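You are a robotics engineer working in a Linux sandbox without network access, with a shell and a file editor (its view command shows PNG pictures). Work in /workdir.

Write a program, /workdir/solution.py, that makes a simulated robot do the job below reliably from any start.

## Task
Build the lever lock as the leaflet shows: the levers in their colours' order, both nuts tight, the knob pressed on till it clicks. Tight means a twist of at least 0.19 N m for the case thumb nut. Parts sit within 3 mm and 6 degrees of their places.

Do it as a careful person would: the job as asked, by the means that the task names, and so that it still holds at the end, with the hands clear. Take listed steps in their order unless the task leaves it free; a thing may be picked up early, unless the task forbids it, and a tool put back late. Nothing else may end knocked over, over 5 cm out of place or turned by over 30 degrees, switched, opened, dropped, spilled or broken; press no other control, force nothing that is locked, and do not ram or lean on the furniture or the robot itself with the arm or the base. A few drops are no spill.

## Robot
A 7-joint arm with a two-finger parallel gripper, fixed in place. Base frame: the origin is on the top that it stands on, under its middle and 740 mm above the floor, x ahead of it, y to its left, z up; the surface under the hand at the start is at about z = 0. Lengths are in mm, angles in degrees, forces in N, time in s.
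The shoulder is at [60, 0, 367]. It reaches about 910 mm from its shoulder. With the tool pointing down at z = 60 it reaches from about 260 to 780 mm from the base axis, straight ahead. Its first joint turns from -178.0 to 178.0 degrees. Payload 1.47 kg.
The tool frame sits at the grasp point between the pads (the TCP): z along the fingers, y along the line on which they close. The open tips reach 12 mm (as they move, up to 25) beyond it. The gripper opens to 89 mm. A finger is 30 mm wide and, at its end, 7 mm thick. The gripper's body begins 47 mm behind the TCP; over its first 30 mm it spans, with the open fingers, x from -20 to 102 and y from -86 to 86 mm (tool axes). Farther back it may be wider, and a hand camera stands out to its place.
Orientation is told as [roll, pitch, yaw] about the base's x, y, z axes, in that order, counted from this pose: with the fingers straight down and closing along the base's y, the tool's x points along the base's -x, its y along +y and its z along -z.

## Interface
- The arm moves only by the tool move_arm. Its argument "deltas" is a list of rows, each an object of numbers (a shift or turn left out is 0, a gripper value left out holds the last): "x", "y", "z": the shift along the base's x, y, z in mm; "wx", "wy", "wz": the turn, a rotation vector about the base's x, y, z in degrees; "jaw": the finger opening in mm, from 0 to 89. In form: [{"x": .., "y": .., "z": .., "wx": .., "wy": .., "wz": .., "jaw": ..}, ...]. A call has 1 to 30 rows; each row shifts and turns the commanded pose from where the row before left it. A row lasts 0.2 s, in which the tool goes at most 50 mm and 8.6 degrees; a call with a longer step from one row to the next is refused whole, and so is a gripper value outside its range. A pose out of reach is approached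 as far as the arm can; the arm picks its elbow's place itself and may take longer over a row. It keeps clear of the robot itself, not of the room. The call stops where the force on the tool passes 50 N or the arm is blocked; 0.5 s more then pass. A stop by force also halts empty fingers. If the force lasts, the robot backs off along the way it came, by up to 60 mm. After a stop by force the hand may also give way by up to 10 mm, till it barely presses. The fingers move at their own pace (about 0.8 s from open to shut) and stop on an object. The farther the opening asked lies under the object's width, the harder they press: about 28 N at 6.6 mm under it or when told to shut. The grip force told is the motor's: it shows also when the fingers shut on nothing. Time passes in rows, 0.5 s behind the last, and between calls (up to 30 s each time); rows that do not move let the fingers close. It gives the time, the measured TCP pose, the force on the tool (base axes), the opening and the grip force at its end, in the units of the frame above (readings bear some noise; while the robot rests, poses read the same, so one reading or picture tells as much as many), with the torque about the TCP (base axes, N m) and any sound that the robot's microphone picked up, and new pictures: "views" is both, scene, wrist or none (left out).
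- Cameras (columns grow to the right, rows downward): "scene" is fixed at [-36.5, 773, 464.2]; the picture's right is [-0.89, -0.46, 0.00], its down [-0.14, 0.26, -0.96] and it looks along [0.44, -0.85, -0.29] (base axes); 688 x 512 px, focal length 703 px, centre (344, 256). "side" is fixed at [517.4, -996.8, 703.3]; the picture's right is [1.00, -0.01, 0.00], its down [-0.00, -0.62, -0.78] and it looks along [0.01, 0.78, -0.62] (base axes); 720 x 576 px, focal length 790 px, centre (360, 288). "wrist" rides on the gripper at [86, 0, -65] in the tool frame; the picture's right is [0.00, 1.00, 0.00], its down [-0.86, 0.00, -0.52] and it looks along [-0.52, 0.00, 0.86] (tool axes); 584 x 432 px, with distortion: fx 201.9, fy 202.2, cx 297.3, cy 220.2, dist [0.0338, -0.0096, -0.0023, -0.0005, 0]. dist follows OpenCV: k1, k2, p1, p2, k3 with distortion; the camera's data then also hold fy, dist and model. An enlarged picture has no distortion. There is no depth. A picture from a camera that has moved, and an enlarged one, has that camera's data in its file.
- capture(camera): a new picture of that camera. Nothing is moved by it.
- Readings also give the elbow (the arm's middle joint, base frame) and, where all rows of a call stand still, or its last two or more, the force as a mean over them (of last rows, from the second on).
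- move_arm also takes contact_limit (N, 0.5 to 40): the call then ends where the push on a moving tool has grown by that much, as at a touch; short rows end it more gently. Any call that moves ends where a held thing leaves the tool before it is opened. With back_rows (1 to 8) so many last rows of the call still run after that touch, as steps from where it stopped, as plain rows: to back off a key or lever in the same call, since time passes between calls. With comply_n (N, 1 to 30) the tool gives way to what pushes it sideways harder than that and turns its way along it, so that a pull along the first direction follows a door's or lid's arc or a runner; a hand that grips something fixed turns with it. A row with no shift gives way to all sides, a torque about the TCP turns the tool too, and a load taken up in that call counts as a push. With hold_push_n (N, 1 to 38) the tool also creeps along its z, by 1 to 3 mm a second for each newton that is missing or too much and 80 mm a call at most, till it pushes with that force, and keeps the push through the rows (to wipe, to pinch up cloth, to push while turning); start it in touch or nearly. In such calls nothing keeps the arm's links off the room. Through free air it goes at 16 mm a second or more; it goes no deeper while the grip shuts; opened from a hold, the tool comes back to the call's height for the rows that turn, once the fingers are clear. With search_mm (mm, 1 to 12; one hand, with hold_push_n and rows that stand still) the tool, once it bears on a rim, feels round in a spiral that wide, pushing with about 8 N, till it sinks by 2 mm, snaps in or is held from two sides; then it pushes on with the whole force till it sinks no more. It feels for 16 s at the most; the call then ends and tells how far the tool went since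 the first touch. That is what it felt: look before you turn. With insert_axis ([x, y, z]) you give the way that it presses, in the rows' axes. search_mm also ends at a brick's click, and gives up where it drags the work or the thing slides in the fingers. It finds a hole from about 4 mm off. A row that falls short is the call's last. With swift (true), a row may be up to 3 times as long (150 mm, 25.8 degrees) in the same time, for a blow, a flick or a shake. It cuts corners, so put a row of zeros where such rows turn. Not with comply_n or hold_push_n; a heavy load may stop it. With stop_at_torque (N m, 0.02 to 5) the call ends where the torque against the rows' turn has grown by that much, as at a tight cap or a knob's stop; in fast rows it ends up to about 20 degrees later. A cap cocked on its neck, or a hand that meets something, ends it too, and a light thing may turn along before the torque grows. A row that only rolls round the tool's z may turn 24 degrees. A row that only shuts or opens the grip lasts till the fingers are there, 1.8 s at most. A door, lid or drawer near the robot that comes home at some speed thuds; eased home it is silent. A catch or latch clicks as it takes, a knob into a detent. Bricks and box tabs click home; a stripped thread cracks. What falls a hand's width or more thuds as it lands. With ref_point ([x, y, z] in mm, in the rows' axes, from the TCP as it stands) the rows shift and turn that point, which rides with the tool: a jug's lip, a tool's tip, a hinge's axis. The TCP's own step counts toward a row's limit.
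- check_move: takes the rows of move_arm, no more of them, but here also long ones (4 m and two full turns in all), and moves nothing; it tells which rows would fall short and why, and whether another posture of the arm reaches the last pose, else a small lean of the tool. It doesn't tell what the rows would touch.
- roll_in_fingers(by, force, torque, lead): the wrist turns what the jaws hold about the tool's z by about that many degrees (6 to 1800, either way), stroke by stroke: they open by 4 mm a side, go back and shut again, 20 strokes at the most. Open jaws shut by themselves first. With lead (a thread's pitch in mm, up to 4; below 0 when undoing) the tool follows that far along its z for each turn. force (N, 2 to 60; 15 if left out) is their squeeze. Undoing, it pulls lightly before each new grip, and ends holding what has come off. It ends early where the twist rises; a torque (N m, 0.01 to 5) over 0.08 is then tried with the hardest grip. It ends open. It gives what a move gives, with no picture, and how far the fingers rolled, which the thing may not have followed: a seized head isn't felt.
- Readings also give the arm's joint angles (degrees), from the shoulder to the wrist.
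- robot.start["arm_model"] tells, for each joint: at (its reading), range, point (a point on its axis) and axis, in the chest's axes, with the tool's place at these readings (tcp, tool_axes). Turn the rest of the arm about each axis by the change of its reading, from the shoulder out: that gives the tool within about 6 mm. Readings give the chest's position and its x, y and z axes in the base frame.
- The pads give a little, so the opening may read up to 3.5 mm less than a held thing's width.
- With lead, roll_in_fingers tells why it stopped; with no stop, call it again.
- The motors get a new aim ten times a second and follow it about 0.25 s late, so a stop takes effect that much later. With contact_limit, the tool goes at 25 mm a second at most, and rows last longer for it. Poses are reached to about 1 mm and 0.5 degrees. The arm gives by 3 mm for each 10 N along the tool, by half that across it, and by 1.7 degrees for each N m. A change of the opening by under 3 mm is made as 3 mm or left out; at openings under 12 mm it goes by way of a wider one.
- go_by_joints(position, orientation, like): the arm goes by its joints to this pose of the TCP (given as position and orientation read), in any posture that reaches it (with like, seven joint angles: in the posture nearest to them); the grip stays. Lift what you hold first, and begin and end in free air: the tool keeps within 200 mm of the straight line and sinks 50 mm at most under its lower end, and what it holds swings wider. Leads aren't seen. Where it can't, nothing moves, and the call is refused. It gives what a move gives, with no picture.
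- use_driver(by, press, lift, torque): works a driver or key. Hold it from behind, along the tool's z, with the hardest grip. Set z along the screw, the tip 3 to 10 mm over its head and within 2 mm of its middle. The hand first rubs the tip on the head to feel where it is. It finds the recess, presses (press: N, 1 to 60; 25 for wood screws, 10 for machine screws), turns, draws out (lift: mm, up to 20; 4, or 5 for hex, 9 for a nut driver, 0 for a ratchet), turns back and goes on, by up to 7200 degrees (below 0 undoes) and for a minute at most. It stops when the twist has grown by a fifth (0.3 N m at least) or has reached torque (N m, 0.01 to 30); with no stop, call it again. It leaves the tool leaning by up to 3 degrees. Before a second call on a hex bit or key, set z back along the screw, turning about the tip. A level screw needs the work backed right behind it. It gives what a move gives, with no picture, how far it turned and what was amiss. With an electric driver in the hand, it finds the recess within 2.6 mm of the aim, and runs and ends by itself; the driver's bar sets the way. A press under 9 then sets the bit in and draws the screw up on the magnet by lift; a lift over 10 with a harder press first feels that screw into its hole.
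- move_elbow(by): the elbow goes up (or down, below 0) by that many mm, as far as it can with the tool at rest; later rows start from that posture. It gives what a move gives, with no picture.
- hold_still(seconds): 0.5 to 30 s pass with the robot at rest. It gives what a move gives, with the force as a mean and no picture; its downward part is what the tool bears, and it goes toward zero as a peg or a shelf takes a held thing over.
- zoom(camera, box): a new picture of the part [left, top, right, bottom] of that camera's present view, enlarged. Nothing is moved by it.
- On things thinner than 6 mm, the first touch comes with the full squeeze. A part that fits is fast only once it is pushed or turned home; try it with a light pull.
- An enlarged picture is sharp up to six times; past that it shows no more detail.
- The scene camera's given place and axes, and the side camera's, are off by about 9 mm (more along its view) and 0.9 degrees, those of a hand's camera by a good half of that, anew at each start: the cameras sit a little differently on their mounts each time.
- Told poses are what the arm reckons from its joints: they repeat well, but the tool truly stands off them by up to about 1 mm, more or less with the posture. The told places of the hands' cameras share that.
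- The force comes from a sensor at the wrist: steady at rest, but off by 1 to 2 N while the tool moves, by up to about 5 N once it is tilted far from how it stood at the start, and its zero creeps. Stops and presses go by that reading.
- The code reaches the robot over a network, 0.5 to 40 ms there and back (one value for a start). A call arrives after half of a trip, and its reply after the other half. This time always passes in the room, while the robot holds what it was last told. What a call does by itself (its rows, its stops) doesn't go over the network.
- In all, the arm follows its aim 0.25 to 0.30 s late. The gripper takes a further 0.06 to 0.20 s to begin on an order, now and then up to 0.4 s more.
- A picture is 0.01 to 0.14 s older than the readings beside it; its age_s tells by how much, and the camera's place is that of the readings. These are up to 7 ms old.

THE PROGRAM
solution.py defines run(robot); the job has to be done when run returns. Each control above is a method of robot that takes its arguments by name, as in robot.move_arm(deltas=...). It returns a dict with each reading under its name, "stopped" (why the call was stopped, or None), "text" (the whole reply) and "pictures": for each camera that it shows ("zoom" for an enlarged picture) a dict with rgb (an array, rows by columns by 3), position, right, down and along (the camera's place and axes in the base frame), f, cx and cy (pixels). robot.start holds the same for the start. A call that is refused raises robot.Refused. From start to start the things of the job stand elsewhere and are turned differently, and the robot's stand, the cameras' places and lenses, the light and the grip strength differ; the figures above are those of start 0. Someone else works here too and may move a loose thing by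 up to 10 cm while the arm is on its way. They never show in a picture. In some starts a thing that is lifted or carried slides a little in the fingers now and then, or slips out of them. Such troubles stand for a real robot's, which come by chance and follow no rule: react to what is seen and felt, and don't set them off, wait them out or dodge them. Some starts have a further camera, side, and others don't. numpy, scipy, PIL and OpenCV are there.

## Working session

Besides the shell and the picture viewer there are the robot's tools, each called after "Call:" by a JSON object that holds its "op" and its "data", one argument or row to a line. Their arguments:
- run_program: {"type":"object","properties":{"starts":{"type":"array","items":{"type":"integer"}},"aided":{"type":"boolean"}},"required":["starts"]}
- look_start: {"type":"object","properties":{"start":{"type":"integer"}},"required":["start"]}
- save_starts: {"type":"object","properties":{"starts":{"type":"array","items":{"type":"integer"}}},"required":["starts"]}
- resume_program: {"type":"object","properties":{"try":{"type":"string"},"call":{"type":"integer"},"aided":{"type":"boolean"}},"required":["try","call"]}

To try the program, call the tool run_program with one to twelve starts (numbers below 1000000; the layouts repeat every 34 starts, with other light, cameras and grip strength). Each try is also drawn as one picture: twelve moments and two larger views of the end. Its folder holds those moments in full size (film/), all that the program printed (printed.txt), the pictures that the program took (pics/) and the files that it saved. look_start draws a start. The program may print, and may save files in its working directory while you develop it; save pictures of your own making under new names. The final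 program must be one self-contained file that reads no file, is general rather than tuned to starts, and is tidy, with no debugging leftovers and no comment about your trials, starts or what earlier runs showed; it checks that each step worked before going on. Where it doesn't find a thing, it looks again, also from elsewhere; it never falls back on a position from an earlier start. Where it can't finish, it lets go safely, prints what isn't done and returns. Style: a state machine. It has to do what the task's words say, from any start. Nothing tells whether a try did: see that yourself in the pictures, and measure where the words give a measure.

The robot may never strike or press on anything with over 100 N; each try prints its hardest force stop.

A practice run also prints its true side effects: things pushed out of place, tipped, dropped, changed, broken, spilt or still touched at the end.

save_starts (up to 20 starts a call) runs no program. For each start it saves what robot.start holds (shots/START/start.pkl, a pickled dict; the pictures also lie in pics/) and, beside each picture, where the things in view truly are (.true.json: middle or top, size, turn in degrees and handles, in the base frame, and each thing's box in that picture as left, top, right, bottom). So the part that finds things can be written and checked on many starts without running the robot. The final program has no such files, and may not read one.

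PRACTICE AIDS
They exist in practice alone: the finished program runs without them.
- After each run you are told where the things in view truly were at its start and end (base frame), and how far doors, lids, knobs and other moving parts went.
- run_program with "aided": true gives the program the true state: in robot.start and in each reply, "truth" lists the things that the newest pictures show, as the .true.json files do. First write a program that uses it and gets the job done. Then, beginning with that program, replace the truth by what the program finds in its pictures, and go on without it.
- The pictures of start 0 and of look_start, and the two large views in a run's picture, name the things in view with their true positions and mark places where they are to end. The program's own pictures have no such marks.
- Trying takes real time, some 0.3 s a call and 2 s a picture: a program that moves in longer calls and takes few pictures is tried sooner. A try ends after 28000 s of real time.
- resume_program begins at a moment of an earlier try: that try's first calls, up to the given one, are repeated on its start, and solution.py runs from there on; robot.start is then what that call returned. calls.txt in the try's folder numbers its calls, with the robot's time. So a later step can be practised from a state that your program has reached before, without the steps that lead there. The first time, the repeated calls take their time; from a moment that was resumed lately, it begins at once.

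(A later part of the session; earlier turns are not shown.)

```bash
cd /workdir; cat src/a_head.py src/h_plan.py
```

```text
"""Builds the lever lock.

The cameras are calibrated on the lock case, the parts are found by fitting solid models to the edges in
the pictures, and a state machine carries each part to its seat: look, plan, pick, check the hold, insert,
check the seat. Lengths are in mm, angles in degrees, poses are 4 x 4 matrices in the base frame.
"""
from collections import Counter, namedtuple
from dataclasses import dataclass
from functools import cached_property, lru_cache
from itertools import islice

import cv2
import numpy as np
from scipy.ndimage import maximum_filter1d
from scipy.optimize import least_squares, linear_sum_assignment
from scipy.spatial import ConvexHull, KDTree
from scipy.spatial.transform import Rotation

# ---------------------------------------------------------------------------------------------- geometry

EX, EY, EZ = np.eye(3)


def norm(v):
    return np.linalg.norm(v, axis=-1)


def unit(v):
    v = np.asarray(v, float)
    return v / np.maximum(norm(v), 1e-9)[..., None]


def rigid(rotation=np.eye(3), place=(0, 0, 0)):
    pose = np.eye(4)
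    pose[:3, :3], pose[:3, 3] = rotation, place
    return pose


def shift(x=0.0, y=0.0, z=0.0):
    return rigid(place=(x, y, z))


def raised(pose, height):
    return shift(z=height) @ pose


def turn(x=0.0, y=0.0, z=0.0):
    """The turn by a rotation vector."""
    return rigid(cv2.Rodrigues(np.radians([x, y, z]))[0])


def rotation_vector(pose):
    return np.degrees(Rotation.from_matrix(pose[:3, :3]).as_rotvec())


def inverse(pose):
    return rigid(pose[:3, :3].T, -pose[:3, :3].T @ pose[:3, 3])


def apply(pose, points):
    return np.asarray(points, float) @ pose[:3, :3].T + pose[:3, 3]


def undo(pose, points):
    return (np.asarray(points, float) - pose[:3, 3]) @ pose[:3, :3]


def nudged(pose, step, pivot=None):
    """The pose after a step (shift, rotation vector) about a pivot, by default its own origin."""
    pivot = pose[:3, 3] if pivot is None else pivot
    return shift(*(pivot + step[:3])) @ turn(*step[3:]) @ shift(*-pivot) @ pose


def step_between(a, b, point=(0, 0, 0)):
    """The shift of a body's point and the rotation vector that lead from pose a to pose b."""
    return np.r_[apply(b, point) - apply(a, point), rotation_vector(b @ inverse(a))]


def angle_between(a, b):
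    return np.degrees(np.arccos(np.clip(np.sum(unit(a) * unit(b), axis=-1), -1, 1)))


def aligning(a, b):
    """The least turn that takes direction a to direction b."""
    return turn(*unit(np.cross(a, b)) * angle_between(a, b))


def heading(v):
    return np.degrees(np.arctan2(v[1], v[0]))


def wrapped(angle):
    return (angle + 180) % 360 - 180


def lattice(*axes):
    return np.stack(np.meshgrid(*axes, indexing="ij"), -1).reshape(-1, len(axes))


def span(low, high, step):
    return np.linspace(low, high, int(np.ceil((high - low) / step - 1e-6)) + 1)


def arc(x, y, radius, start=0, end=360):
    angles = np.radians(span(start, end, 10 if end > start else -10))[:36]
    return list(zip(x + radius * np.cos(angles), y + radius * np.sin(angles)))


def rectangle(x0, x1, y0, y1, radius=0):
    if not radius:
        return [(x0, y0), (x1, y0), (x1, y1), (x0, y1)]
    corners = rectangle(x0 + radius, x1 - radius, y0 + radius, y1 - radius)
    return [p for (x, y), a in zip(corners, (180, 270, 0, 90)) for p in arc(x, y, radius, a, a + 90)]


class Boxes:
    """A set of oriented boxes, each given by a pose and its limits (x0, x1, y0, y1, z0, z1)."""

    def __init__(self, items):
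        self.items = list(items)
        limits = np.array([lim for _, lim in self.items], float).reshape(-1, 3, 2)
        self.half = np.abs(limits[..., 1] - limits[..., 0]) / 2
        self.poses = np.array([pose @ shift(*mid) for (pose, _), mid in zip(self.items, limits.mean(2))])

    def __add__(self, other):
        return Boxes(self.items + other.items)

    def moved(self, by):
        return Boxes((by @ pose, limits) for pose, limits in self.items)

    def local(self, points):
        return (points[None] - self.poses[:, None, :3, 3]) @ self.poses[:, :3, :3]

    def gaps(self, points):
        """Each box's distance from the nearest of the points; below zero where one lies inside."""
        if not len(points):
            return np.full(len(self.half), 99.0)
        out = np.abs(self.local(points)) - self.half[:, None]
        return (norm(np.maximum(out, 0)) + np.minimum(out.max(2), 0)).min(1)

    def hide(self, points, eye):
        near, far = slab(self.local(points), self.local(eye[None]), self.half[:, None])
        return (far > near).any(0)

    def fillings(self):
        """Points spread through each box."""
        return [apply(pose, lattice(*(span(-h, h, 15) for h in half))) for pose, half in zip(self.poses, self.half)]


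def slab(start, end, half):
    """The share of the way from start to end at which it enters and leaves a box around the origin."""
    way = end - start
    way = np.where(np.abs(way) < 1e-9, 1e-9, way)
    a, b = (-half - start) / way, (half - start) / way
    return np.maximum(np.minimum(a, b).max(-1), 0), np.minimum(np.maximum(a, b).min(-1), 1)


# ------------------------------------------------------------------------------------------ planning holds

Grips = namedtuple("Grips", "poses costs width give")   # tool poses in a part's frame that share one orientation
Plan = namedtuple("Plan", "cost grip width give opening target seating")    # give: how much narrower it may turn out
PICK_SPARE, RELEASE_SPARE = 5, 2    # the least by which the fingers stand wider than the part
STEEPEST = 68                       # the most that the tool may lean
HANDY = 540                         # the distance from the shoulder at which it can lean every way
REGRIP = 2.5                        # the cost of putting a part down and taking it anew
UPS = np.unique(np.round([(turn(z=a) @ turn(y=b))[:3, 2] for a, b in lattice(span(0, 360, 7.5), span(0, 180, 7.5))], 6),
                axis=0)             # the ways up that are tried for putting a part down


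@lru_cache(1)
def grips_of(kind):
    """All the ways to hold a part, each with a cost that grows as the hold gets less sure."""
    families = []
    for handle in kind.handles:
        face = lattice(span(*handle.across, 1.5), span(*handle.up, 1))
        balance = undo(handle.frames[0], kind.shape.balance)[::2]
        places = lattice(span(handle.across[0] - 12, handle.across[1] + 12, 3),
                         handle.depths or np.arange(handle.up[1] - 2.3, handle.up[0] - 24, -2.0))
        for tilt in range(-180, 180, 10):
            axes = turn(y=-tilt) @ DOWN
            side, along = axes[:3:2, 0], axes[:3:2, 2]
            tips = places + (0, PAD * abs(along[0]))
            deep, off = (tips[:, None] - face) @ along, (face - tips[:, None]) @ side
            patch = (deep > 0.6 * handle.margin) & (deep < 28) & (np.abs(off) < PAD - handle.margin)
            share = patch / np.maximum(patch.sum(1, keepdims=True), 1)
            middle = share @ face
            spread = np.sum(share * norm(face - middle[:, None]), 1)
            costs = ((2 + kind.mass * norm(middle - balance) / 700) / (spread + 2) + np.abs(np.sum(share * off, 1)) / 25
                     + 4 / np.clip((deep * patch).max(1), 1, 14))
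            kept = np.flatnonzero(patch.any(1))
            kept = kept[np.argsort(costs[kept])]
            poses = np.tile(axes, (len(kept), 1, 1))
            poses[:, :3:2, 3] = tips[kept] - along * tip_reach(handle.width)
            families += [Grips(frame @ poses @ hand, costs[kept], handle.width, 4)
                         for frame in handle.frames for hand in spins(180) if len(kept)]
    return families


def pinch(shape, grip):
    """What the pads meet of a part as they close: the place of its middle, its width and the hold's cost."""
    x, y, z = undo(grip, shape.skin).T
    inside = np.minimum(PAD - np.abs(x), -z)        # how far inside the pads' outline each point lies
    if (inside > 3).sum() < 20:
        return 0.0, 0.0, np.inf
    low, high = y[inside > 0].min(), y[inside > 0].max()
    slant = max(y[inside > 3].min() - low, high - y[inside > 3].max()) / 3
    left, right = (np.c_[x, z][(inside > 0) & (np.abs(y - side) < 0.7)] for side in (low, high))
    skew = KDTree(left).query(right)[0].min() / (high - low + 0.1)
    lever = norm((left.mean(0) + right.mean(0)) / 2 - undo(grip, shape.balance)[::2])
    cost = 1 + 5 * slant + 4 * skew + lever / 12 + 4 / min(inside.max(), 12)
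    return (low + high) / 2, high - low, cost if max(slant, skew) < 0.6 and 3 < high - low < 70 else np.inf


def pinches(part, terrain):
    """Ways to take a part as it lies by whatever of it the pads meet; it may turn as they close."""
    shape, families = part.kind.shape, []
    flattest = min(part.pose[:3, :3].T, key=lambda axis: abs(axis[2]))
    for yaw, tilt, aside in lattice(range(0, 360, 15), range(-45, 46, 15), range(-18, 19, 6)):
        tips = shift(*apply(part.pose, shape.balance)) @ turn(z=heading(flattest) + yaw) @ shift(aside, 0, -10)
        tips = tips @ turn(y=tilt) @ DOWN
        for settled in (False, True):
            middle, width, cost = pinch(shape, inverse(part.pose) @ tips)
            tool = tips @ shift(0, middle, -tip_reach(min(width, 70)))
            if not settled:
                hand = hand_points(round(min(width, 70) + PICK_SPARE))
                tips = shift(z=max(terrain.lifts([tool], hand)[0, 3] + 0.8, 0)) @ tips
        if np.isfinite(cost):
            families.append(Grips((inverse(part.pose) @ tool)[None], np.array([cost]), width, width - 2))
    return families


def fits_between_fingers(shape, grips, width):
    """For each grip, whether nothing of the part but its handle is in the hand's way."""
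    skin = shape.skin[::max(1, len(shape.skin) // 900)]
    local = np.abs((skin - grips[:, None, :3, 3]) @ grips[:, :3, :3] + (0, 0, 99))
    x, y, behind = local[..., 0], local[..., 1], tip_reach(width) + 99 - local[..., 2]
    finger = (x < PAD + 1) & (y > width / 2 + 0.6) & (y < width / 2 + 20) & (behind > -0.5)
    return ~(finger | ((behind > 50) & (x < 60))).any(1)


def slips_off(shape, pose, grip, width):
    """Whether the opened fingers can be drawn off a part without catching on it."""
    tools = [withdrawn(pose @ grip, distance) for distance in (15, 30, 45, 60)]
    return fits_between_fingers(shape, inverse(pose) @ tools, width + RELEASE_SPARE).all()


def sampled(shape, family, count):
    """Some of a family's grips, from the best to the worst."""
    kept = np.arange(0, len(family.poses), max(len(family.poses) // count, 1))
    kept = kept[fits_between_fingers(shape, family.poses[kept], family.width)]
    return family._replace(poses=family.poses[kept], costs=family.costs[kept])


def cheapest(options, count):
    return sorted((option for option in options if option[0] < 99), key=lambda option: option[0])[:count]


def lean_cost(lean):
    return np.where(lean < STEEPEST, lean / 90 + (lean / 50) ** 2, np.inf)


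@lru_cache(1)
def falls_of(shape):
    """For each way up in which a part may be let go: its foot's level, the way up it comes to lie in, the risk."""
    feet, apart = (shape.hull @ UPS.T).min(0), np.degrees(np.arccos(np.clip(UPS @ UPS.T, -1, 1)))
    heights = UPS @ shape.balance - feet
    rests = np.where(apart < 11, heights + 0.012 * apart, np.inf).argmin(1)
    for _ in range(6):
        rests = rests[rests]
    margins = np.where(apart[np.ix_(rests, rests)] > 35, apart, 180).min(1)
    risks = angle_between(UPS, UPS[rests]) / 15 + (heights - heights[rests]) / 6 + (15 / margins) ** 2
    return feet, rests, np.where(margins > 10, risks, np.inf)


def table_costs(shape, family):
    """What it costs to hold a part by each of these grips while it is on the table in each way up."""
    axes = family.poses[0][:3, :3]
    lowest = family.poses[:, :3, 3] @ UPS.T + (hand_hull(round(family.width + 6)) @ axes.T @ UPS.T).min(0)
    costs = lean_cost(angle_between(UPS, -axes[:, 2]) + 3) + 5 * np.abs(UPS @ axes[:, 1])
    return np.where(lowest > falls_of(shape)[0] + 0.4, np.float16(costs), np.inf)


def drop_costs(terrain, tools, opening, drop):
    """What it costs to let go at each tool pose, for want of room or height."""
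    lifts = np.maximum(terrain.lifts(tools, hand_points(round(opening))) + 0.4, 0)[:, 1:]
    return np.where(lifts <= drop, 0.5 / ROOMS[2:] + lifts / max(drop, 4), np.inf).min(1)


class Planner:
    """Finds a grip that serves both where a part lies and where it is to go."""

    def __init__(self, chain, kit, others, part):
        self.chain, self.kit, self.others, self.part, self.shape = chain, kit, others, part, part.kind.shape
        self.around, self.at_seat = (Terrain(kit, others, at) for at in (part.body.middle, (kit @ part.seat)[:3, 3]))
        self.families, self.picks = self.rated(grips_of(part.kind)), {}

    def strain(self, poses):
        """How awkward each tool pose is for the arm; without end where it is out of reach."""
        poses = np.reshape(poses, (-1, 4, 4))
        if not len(poses):
            return np.zeros(0)
        joints, reached = self.chain.solve(poses)
        cost = 0.4 * (joints[:, 6] / 150) ** 4 + np.maximum(15 - joints[:, 5], 0) / 8 + 0.3 * (joints[:, 3] < 42)
        return np.where(reached, cost + lean_cost(angle_between(poses[:, :3, 2], -EZ)), np.inf)

    def rated(self, families):
        """The families of grips that the arm can take where the part lies, each with its strain."""
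        fresh = [family for family in families if (self.part.pose @ family.poses[0])[2, 2] < -0.3]
        costs = self.strain([self.part.pose @ family.poses[0] for family in fresh])
        return [(cost, family) for cost, family in zip(costs, fresh) if np.isfinite(cost)]

    def pickable(self, family):
        """The grips of a family for which there is room where the part lies, and the openings for them."""
        if id(family.poses) not in self.picks:
            hand = hand_points(round(family.width + PICK_SPARE))
            kept = np.flatnonzero(self.around.room(self.part.pose @ family.poses, hand[::9]) >= 0)
            kept = kept[fits_between_fingers(self.shape, family.poses[kept], family.width)]
            kept = np.r_[kept[:110], kept[110::max(len(kept) // 110, 1)]]
            room = self.around.room(self.part.pose @ family.poses[kept], hand)
            kept, room = kept[room >= 0.5], room[room >= 0.5]
            self.picks[id(family.poses)] = (
                family._replace(poses=family.poses[kept], costs=family.costs[kept] + 0.8 / room),
                family.width + PICK_SPARE + np.minimum(room, 6))
        return self.picks[id(family.poses)]

    def choose(self, options, terrain, seating):
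        """The best plan among options of (cost so far, family of grips, the part's pose at the end)."""
        best, (spare, drop) = None, (RELEASE_SPARE, self.part.kind.drop) if seating else (6, 1)
        for cost, family, target in sorted(options, key=lambda option: option[0] + option[1].costs[0]):
            if not cost + family.costs[0] < (best.cost - 0.15 if best else 99):
                break
            grips, openings = self.pickable(family)
            totals = cost + grips.costs + drop_costs(terrain, target @ grips.poses, family.width + spare, drop)
            for index in np.argsort(totals)[:3]:
                if totals[index] < (best.cost if best else 99) and self.serves(grips.poses[index], family.width, target):
                    best = Plan(totals[index], grips.poses[index], *family[2:], openings[index], target, seating)
        return best

    def serves(self, grip, width, target):
        """Whether a grip has not failed before, and can be taken and left again at both ends."""
        ends = np.array([self.part.pose, target])
        return (not any(np.allclose((ends[0] @ grip)[:3, :3], pose[:3, :3], atol=0.1) for pose in self.part.refused)
                and all(slips_off(self.shape, end, grip, width) for end in ends)
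                and np.isfinite(self.strain(ends @ grip)).all())

    def seatings(self, families):
        """For each family, the part's poses in its seat to which the arm can bring it, with their costs."""
        kind, seat = self.part.kind, self.kit @ self.part.seat
        options = [(number, 0.3 * (other > 0 and not kind.proud), seat @ twin)
                   for number, family in enumerate(families) for other, twin in enumerate(kind.twins)
                   if (twin @ family.poses[0])[2, 2] < (-0.999 if kind is NUT else -0.37)]
        strains = self.strain([target @ families[number].poses[0] for number, _, target in options])
        found = [[] for _ in families]
        for (number, cost, target), strain in zip(options, strains):
            found[number].append((cost + 1.5 * strain, target))
        return [cheapest(options, 4) for options in found]

    def to_seat(self):
        seatings = self.seatings([family for _, family in self.families])
        return self.choose([(cost + more, family, target) for (cost, family), options in zip(self.families, seatings)
                            for more, target in options], self.at_seat, True)

    @cached_property
    def falls(self):
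        """The ways up that the part comes to lie in, and the costs of letting it go; what was tried costs more."""
        _, rests, risks = falls_of(self.shape)
        return rests, risks + REGRIP + sum(2.0 * (angle_between(UPS, up) < 14) for up in self.part.releases)

    @cached_property
    def prospects(self):
        """A grip of each family, and what it costs all the way to the seat to begin with it from each way up."""
        kind, (rests, risks) = self.part.kind, self.falls
        families = [family for family in (sampled(self.shape, full, 12) for full in grips_of(kind)) if len(family.poses)]
        seated = [np.min([cost + drop_costs(self.at_seat, target @ family.poses, family.width + RELEASE_SPARE, kind.drop)
                          for cost, target in options[:2]] + [np.full(len(family.poses), 40)], 0)
                  for family, options in zip(families, self.seatings(families))]
        tables, totals = [table_costs(self.shape, family) for family in families], np.full((1, len(UPS)), 40)
        for _ in range(4):
            onward = risks + totals.min(0)[rests]
            totals = np.array([(table.T + family.costs + np.minimum(direct, (table + onward).min(1))).min(1)
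                               for family, table, direct in zip(families, tables, seated)])
        return np.array([family.poses[0] for family in families]), np.minimum(totals, 50)

    def outlook(self, targets):
        """What it costs to go on after the part has been let go in each of these poses, all the same way up."""
        grips, totals = self.prospects
        number = (UPS @ targets[0][2, :3]).argmax()
        rest = self.falls[0][number]
        firsts = np.argsort(totals[:, rest])[:20]
        tools = np.array(targets)[:, None] @ aligning(UPS[rest], UPS[number]) @ grips[firsts]
        return (np.minimum(self.strain(tools).reshape(len(targets), -1), 20) + totals[firsts, rest]).min(1)

    def free_spots(self):
        """Places at a handy reach, flat and clear far enough around, and what stands there; the best first."""
        terrain = Terrain(self.kit, self.others, self.kit[:3, 3], 500, 2.0)
        uneven = cv2.morphologyEx(terrain.heights, cv2.MORPH_GRADIENT, np.ones((3, 3))) > 1
        tall = terrain.heights > MAT_TOP + 2
        spots = apply(self.kit, lattice(span(-280, 300, 10), span(-280, 110, 10), (0,)))
        flat, clear = (2 * cv2.distanceTransform(np.uint8(~mask), cv2.DIST_L2, 3)[terrain.cells(spots)]
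                       for mask in (uneven, tall))
        spots[:, 2] = terrain.heights[terrain.cells(spots)]
        off = np.abs(norm((spots - SHOULDER)[:, :2]) - HANDY)
        costs = (off / 60 + (off / 150) ** 4 + norm(spots - self.part.body.middle) / 300 + (spots[:, 2] < 5) * 0.5
                 + np.maximum(self.shape.radius + 60 - clear, 0) / 15 + 99 * (spots[:, 2] > MAT_TOP + 2)
                 + 12 * np.maximum(1 - flat / (self.shape.radius + 14), 0))
        for _ in range(3):
            spot = spots[costs.argmin()]
            costs[norm(spots - spot) < 60] = np.inf
            yield spot, Terrain(self.kit, self.others, spot)

    def placings(self, up, spot, terrain):
        """The poses on a spot, with one way up, in which the part has room, and what it costs to go on from them."""
        pose = aligning(up + 1e-6 * EY, EZ) @ shift(*-self.shape.middle)
        pose = shift(z=-apply(pose, self.shape.hull)[:, 2].min()) @ pose
        targets = np.array([shift(*spot) @ spin @ pose for spin in spins(30)])
        costs = self.outlook(targets)
        return [(cost, target) for cost, target, room in zip(costs, targets, terrain.room(targets, self.shape.skin, -1))
                if room > 5]

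    def parkings(self, pose, grip):
        """The poses in which the part may be put down as it hangs in the fingers; the best first."""
        for spot, terrain in self.free_spots():
            options = [(cost + self.strain(target @ grip)[0] + drop_costs(terrain, [target @ grip], 45, 20)[0], target)
                       for cost, target in self.placings(pose[2, :3], spot, terrain)]
            yield from (target for _, target in cheapest(options, 4))

    def to_table(self, families, most_turn):
        """A plan that puts the part down on a free spot, so that the rest of its way gets easier."""
        (rests, risks), turns, options = self.falls, angle_between(UPS, self.part.pose[2, :3]), []
        onward = np.where(turns <= most_turn, self.prospects[1].min(0)[rests], 99)
        risks = risks + 2 * REGRIP * ((turns[rests] < 30) & (onward > 2 * REGRIP))      # no nearer to the right way up
        for cost, family in families:
            grips = self.pickable(family)[0]
            if len(grips.poses):
                costs = cost + risks + (table_costs(self.shape, grips).T + grips.costs).min(1)
                options += [(costs[up] + onward[up], costs[up] - grips.costs.min(), family, up)
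                            for up in np.argsort(costs + onward)[:4]]
        options = cheapest(options, 120)
        for spot, terrain in self.free_spots() if options else ():
            placings = {up: self.placings(UPS[up], spot, terrain) for up in {option[3] for option in options}}
            placed = [(cost + more, family, target) for _, cost, family, up in options for more, target in placings[up]]
            strains = self.strain([target @ family.poses[0] for _, family, target in placed])
            plan = self.choose([(cost + 0.5 * strain, *rest) for (cost, *rest), strain in zip(placed, strains)],
                               terrain, False)
            if plan:
                return plan
        return None

    def plan(self):
        """Straight to the seat if a good grip does for that; else by way of the table, if that is surer."""
        plans = [self.to_seat()]
        if not any(plan and plan.cost < 5.5 for plan in plans):
            plans.append(self.to_table(self.families, 180))
        if not any(plan and plan.cost < 14 for plan in plans):
            plans.append(self.to_table(self.rated(pinches(self.part, self.around)), 20))
        return min(filter(None, plans), key=lambda plan: plan.cost, default=None)
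```

```bash
cd /workdir; cat src/b_solids.py
```

```text
# ------------------------------------------------------------------------------------------ solid models

SAMPLE = 1.5        # spacing of the points on a model's edges and faces
CREASE = 28         # faces that meet at a larger angle show an edge


def walk(loop, closed=True, step=SAMPLE):
    """Evenly spaced points along a polygon, with its direction there."""
    loop = np.array(list(loop) + list(loop[:1]) * closed, float)
    run = np.r_[0, np.cumsum(norm(np.diff(loop, axis=0)))]
    count = max(3, round(run[-1] / step))
    at = (np.arange(count) + 0.5) * run[-1] / count
    points = np.c_[np.interp(at, run, loop[:, 0]), np.interp(at, run, loop[:, 1])]
    return points, unit(np.diff(loop, axis=0))[np.searchsorted(run, at) - 1]


def lift(points, z=0.0):
    return np.c_[points, np.broadcast_to(z, len(points))]


def edge_rows(point, along, face, other_face, sharp):
    rows = np.broadcast_arrays(point, along, face, other_face, np.full((len(point), 1), float(sharp)))
    return np.hstack(rows)[:, :13]


class Section:
    """A flat region, with the depth of any point inside it."""

    def __init__(self, loops):
        self.low = np.min(loops[0], axis=0) - 1
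        size = np.max(loops[0], axis=0) + 1 - self.low
        self.cell = max(0.1, size.max() / 900)
        mask = np.zeros(np.ceil(size / self.cell).astype(int)[::-1], np.uint8)
        cv2.fillPoly(mask, [np.int32((np.array(loop) - self.low) / self.cell) for loop in loops], 1)
        self.map = np.float16(cv2.distanceTransform(mask, cv2.DIST_L2, 3).T * self.cell)

    def depth(self, points):
        cell = np.clip(((points - self.low) / self.cell).astype(int), 0, np.array(self.map.shape) - 1)
        return self.map[cell[:, 0], cell[:, 1]]


class Prism:
    """An outline with holes, drawn out along the z of a frame. A solid with trust 0 only hides and blocks."""

    def __init__(self, outline, z0, z1, holes=(), frame=np.eye(4), trust=1.0):
        self.loops, self.z0, self.z1, self.frame, self.trust = [outline, *holes], z0, z1, frame, trust
        self.rims = np.zeros((0, 6))
        rows = []
        for number, loop in enumerate(self.loops):
            loop = np.array(loop, float)
            if (cv2.contourArea(np.float32(loop), True) > 0) != (number == 0):
                loop = loop[::-1]
            points, along = walk(loop)
            for z, cap in ((z0, -EZ), (z1, EZ)):
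                rows.append(edge_rows(lift(points, z), lift(along), np.cross(lift(along), EZ), cap, True))
            walls = np.cross(unit(lift(np.roll(loop, -1, 0) - loop)), EZ)
            heights = walk([(z0, 0), (z1, 0)], False)[0][:, 0]
            for corner, a, b in zip(loop, walls, np.roll(walls, 1, 0)):
                points = lift(np.tile(corner, (len(heights), 1)), heights)
                rows.append(edge_rows(points, EZ, a, b, angle_between(a, b) > CREASE))
        rows = np.vstack(rows)
        self.edges = np.c_[apply(frame, rows[:, :3]),
                           (rows[:, 3:12].reshape(-1, 3, 3) @ frame[:3, :3].T).reshape(-1, 9), rows[:, 12]]

    @cached_property
    def section(self):
        return Section(self.loops)

    def depth(self, points):
        p = undo(self.frame, points)
        return np.minimum(self.section.depth(p[:, :2]), np.minimum(p[:, 2] - self.z0, self.z1 - p[:, 2]))

    def skin(self, step):
        low, high = np.min(self.loops[0], axis=0), np.max(self.loops[0], axis=0)
        cap = lattice(span(low[0], high[0], step), span(low[1], high[1], step))
        cap = cap[self.section.depth(cap) > 0.3]
        wall = np.vstack([np.vstack([walk(loop, step=step)[0], loop]) for loop in self.loops])
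        layers = [lift(wall, z) for z in span(self.z0, self.z1, step)]
        return apply(self.frame, np.vstack(layers + [lift(cap, self.z0), lift(cap, self.z1)]))


class Lathe:
    """A profile of (radius, z), from the bottom out, up and in again, turned about an upright axis."""

    def __init__(self, profile, x=0.0, y=0.0, trust=1.0):
        self.profile, self.axis, self.trust = np.array(profile, float), np.array([x, y, 0]), trust
        points, along = walk(self.profile)
        self.rims = np.c_[np.tile((x, y), (len(points), 1)), points, along[:, 1], -along[:, 0]]
        self.rims = self.rims[(points[:, 0] > 0.5) & (np.abs(along[:, 1]) > 0.05)]
        sides = unit(np.roll(self.profile, -1, 0) - self.profile) @ [[0, -1], [1, 0]]
        rows = [np.zeros((0, 13))]
        for (radius, z), a, b in zip(self.profile, sides, np.roll(sides, 1, 0)):
            if radius > 0:
                out = self.spokes(radius)
                rows.append(edge_rows(self.axis + out * radius + EZ * z, np.cross(EZ, out), out * a[0] + EZ * a[1],
                                      out * b[0] + EZ * b[1], angle_between(a, b) > CREASE))
        self.edges = np.vstack(rows)

    @staticmethod
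    def spokes(radius, step=SAMPLE):
        angles = np.linspace(0, 2 * np.pi, max(12, round(2 * np.pi * radius / step)), endpoint=False)
        return lift(np.c_[np.cos(angles), np.sin(angles)])

    @cached_property
    def section(self):
        return Section([np.c_[np.where(self.profile[:, 0] > 0, self.profile[:, 0], -2), self.profile[:, 1]]])

    def depth(self, points):
        return self.section.depth(np.c_[norm((points - self.axis)[:, :2]), points[:, 2]])

    def skin(self, step):
        rings = np.vstack([walk(self.profile, step=step)[0], self.profile])
        return np.vstack([self.axis + self.spokes(r, step) * r + EZ * z for r, z in rings if r > 0.2])


def block(x0, x1, y0, y1, z0, z1, trust=1.0):
    return Prism(rectangle(x0, x1, y0, y1), z0, z1, trust=trust)


def pin(x, y, radius, z0, z1, tip, taper):
    return Lathe([(0, z0), (radius, z0), (radius, z1 - taper), (tip, z1), (0, z1)], x, y)


def tube(x, y, inner, outer, z0, z1):
    return Lathe([(inner, z0), (outer, z0), (outer, z1), (inner, z1)], x, y)


class Shape:
    """A rigid body made of solids. It tells which of its edges a camera sees and what it hides."""

    def __init__(self, *solids, clear=(), cell=0.5):
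        self.solids, self.opaque, self.cell = (*solids, *clear), solids, cell
        self.rims = np.vstack([lift(s.rims, s.trust) for s in self.solids if s.trust])

    @cached_property
    def edges(self):
        """The solids' edges, less those where two solids join flush."""
        e = np.vstack([lift(s.edges, s.trust) for s in self.solids if s.trust])
        a, b = e[:, 6:9], e[:, 9:12]
        beside_a, beside_b, beyond = (np.any([s.depth(e[:, :3] + 0.4 * way) > 0 for s in self.solids], 0)
                                      for way in (a - b, b - a, a + b))
        return e[(beside_a == beside_b) | beyond | (e[:, 12] == 0)]

    @cached_property
    def skin(self):
        return np.vstack([s.skin(2.0) for s in self.solids])

    @cached_property
    def fine_skin(self):
        return np.float32(np.vstack([s.skin(0.7) for s in self.solids]))

    @cached_property
    def hull(self):
        return self.skin[ConvexHull(self.skin).vertices]

    @cached_property
    def middle(self):
        return (self.hull.min(0) + self.hull.max(0)) / 2

    @cached_property
    def half(self):
        return self.hull.max(0) - self.middle

    @cached_property
    def radius(self):
        return norm(self.hull - self.middle).max()

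    @cached_property
    def core(self):
        """Voxels that lie well inside the body, its clear solids aside."""
        low = self.middle - self.half
        core = np.zeros((2 * self.half / self.cell).astype(int) + 1, bool)
        for solid in self.opaque:
            skin = solid.skin(2.0)
            first, last = ((skin.min(0) - low) / self.cell).astype(int), ((skin.max(0) - low) / self.cell).astype(int)
            last = np.minimum(last, np.array(core.shape) - 1)
            sheet = lattice(*(np.arange(first[i], last[i] + 1) for i in range(2)))
            for k in range(first[2], last[2] + 1):
                inside = solid.depth(low + (lift(sheet, k) + 0.5) * self.cell) > 0.9 * self.cell
                core[sheet[inside, 0], sheet[inside, 1], k] = True
        return core

    @cached_property
    def marrow(self):
        """Points spread evenly through the body."""
        points = self.middle + self.half * np.random.default_rng(0).uniform(-1, 1, (60000, 3))
        return points[self.holds(points)][:6000].copy()

    @cached_property
    def balance(self):
        return self.marrow.mean(0)

    def settled(self, up):
        """The direction that ends pointing up if the body is let go on a level top with this one up."""
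        ring = Lathe.spokes(1) * 0.03 + EZ
        while True:
            trials = np.vstack([up, unit(ring @ aligning(EZ, up + 1e-6 * EX)[:3, :3].T)])
            best = ((self.balance - self.hull) @ trials.T).max(0).argmin()
            if best == 0:
                return up
            up = trials[best]

    def holds(self, points):
        cells = np.floor((points - self.middle + self.half) / self.cell).astype(int)
        kept = np.clip(cells, 0, np.array(self.core.shape) - 1)
        return self.core[kept[..., 0], kept[..., 1], kept[..., 2]] & (kept == cells).all(-1)

    def hide(self, points, eye):
        near, far = slab(points - self.middle, eye - self.middle, self.half)
        hidden = np.zeros(len(points), bool)
        rays = np.flatnonzero(far > near)
        if len(rays):
            way = eye - points[rays]
            count = int(((far - near)[rays] * norm(way)).max() / (2.5 * self.cell)) + 2
            at = near[rays, None] + (far - near)[rays, None] * np.linspace(0, 1, count)
            hidden[rays] = self.holds(points[rays, None] + at[..., None] * way[:, None]).any(1)
        return hidden

    def contour(self, eye, most=None):
        """Points on the creases and rims that face the eye, their directions and their weights."""
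        e = self.edges
        ray = eye - e[:, :3]
        a, b = np.sum(ray * e[:, 6:9], 1) > 0, np.sum(ray * e[:, 9:12], 1) > 0
        e = e[(a != b) | (a & (e[:, 12] > 0))]
        points, along, weight = [e[:, :3]], [e[:, 3:6]], [e[:, 13]]
        x, y, radius, z, outward, upward, trust = self.rims.T
        off = np.maximum(np.hypot(eye[0] - x, eye[1] - y), 1e-6)
        cosine = (outward * radius + upward * (z - eye[2])) / (outward * off)
        ok = np.abs(cosine) < 1
        for side in (1, -1):
            angle = (np.arctan2(eye[1] - y, eye[0] - x) + side * np.arccos(np.clip(cosine, -1, 1)))[ok]
            out = np.c_[np.cos(angle), np.sin(angle)]
            points.append(lift(np.c_[x, y][ok] + out * radius[ok, None], z[ok]))
            along.append(unit(np.cross(lift(out * outward[ok, None], upward[ok]), eye - points[-1])))
            weight.append(trust[ok])
        points, along, weight = np.vstack(points), np.vstack(along), np.concatenate(weight)
        weight = weight * norm(np.cross(along, unit(eye - points)))
        keep = np.flatnonzero(weight > 0.1)
        if most and len(keep) > most:
            keep = keep[np.linspace(0, len(keep) - 1, most).astype(int)]
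        keep = keep[~self.hide(points[keep], eye)]
        return points[keep], along[keep], weight[keep]


class Body(namedtuple("Body", "shape pose")):
    def hide(self, points, eye):
        return self.shape.hide(undo(self.pose, points), undo(self.pose, eye))

    @property
    def middle(self):
        return apply(self.pose, self.shape.middle)

    @property
    def hull(self):
        return apply(self.pose, self.shape.hull)

    def overlap(self, other):
        """How much of one of two bodies lies inside the other, as a share."""
        if norm(self.middle - other.middle) > self.shape.radius + other.shape.radius:
            return 0.0
        return max(a.shape.holds(undo(a.pose, apply(b.pose, b.shape.marrow[:800]))).mean()
                   for a, b in ((self, other), (other, self)))

    def clashes(self, other):
        return self.overlap(other) > 0.03
```

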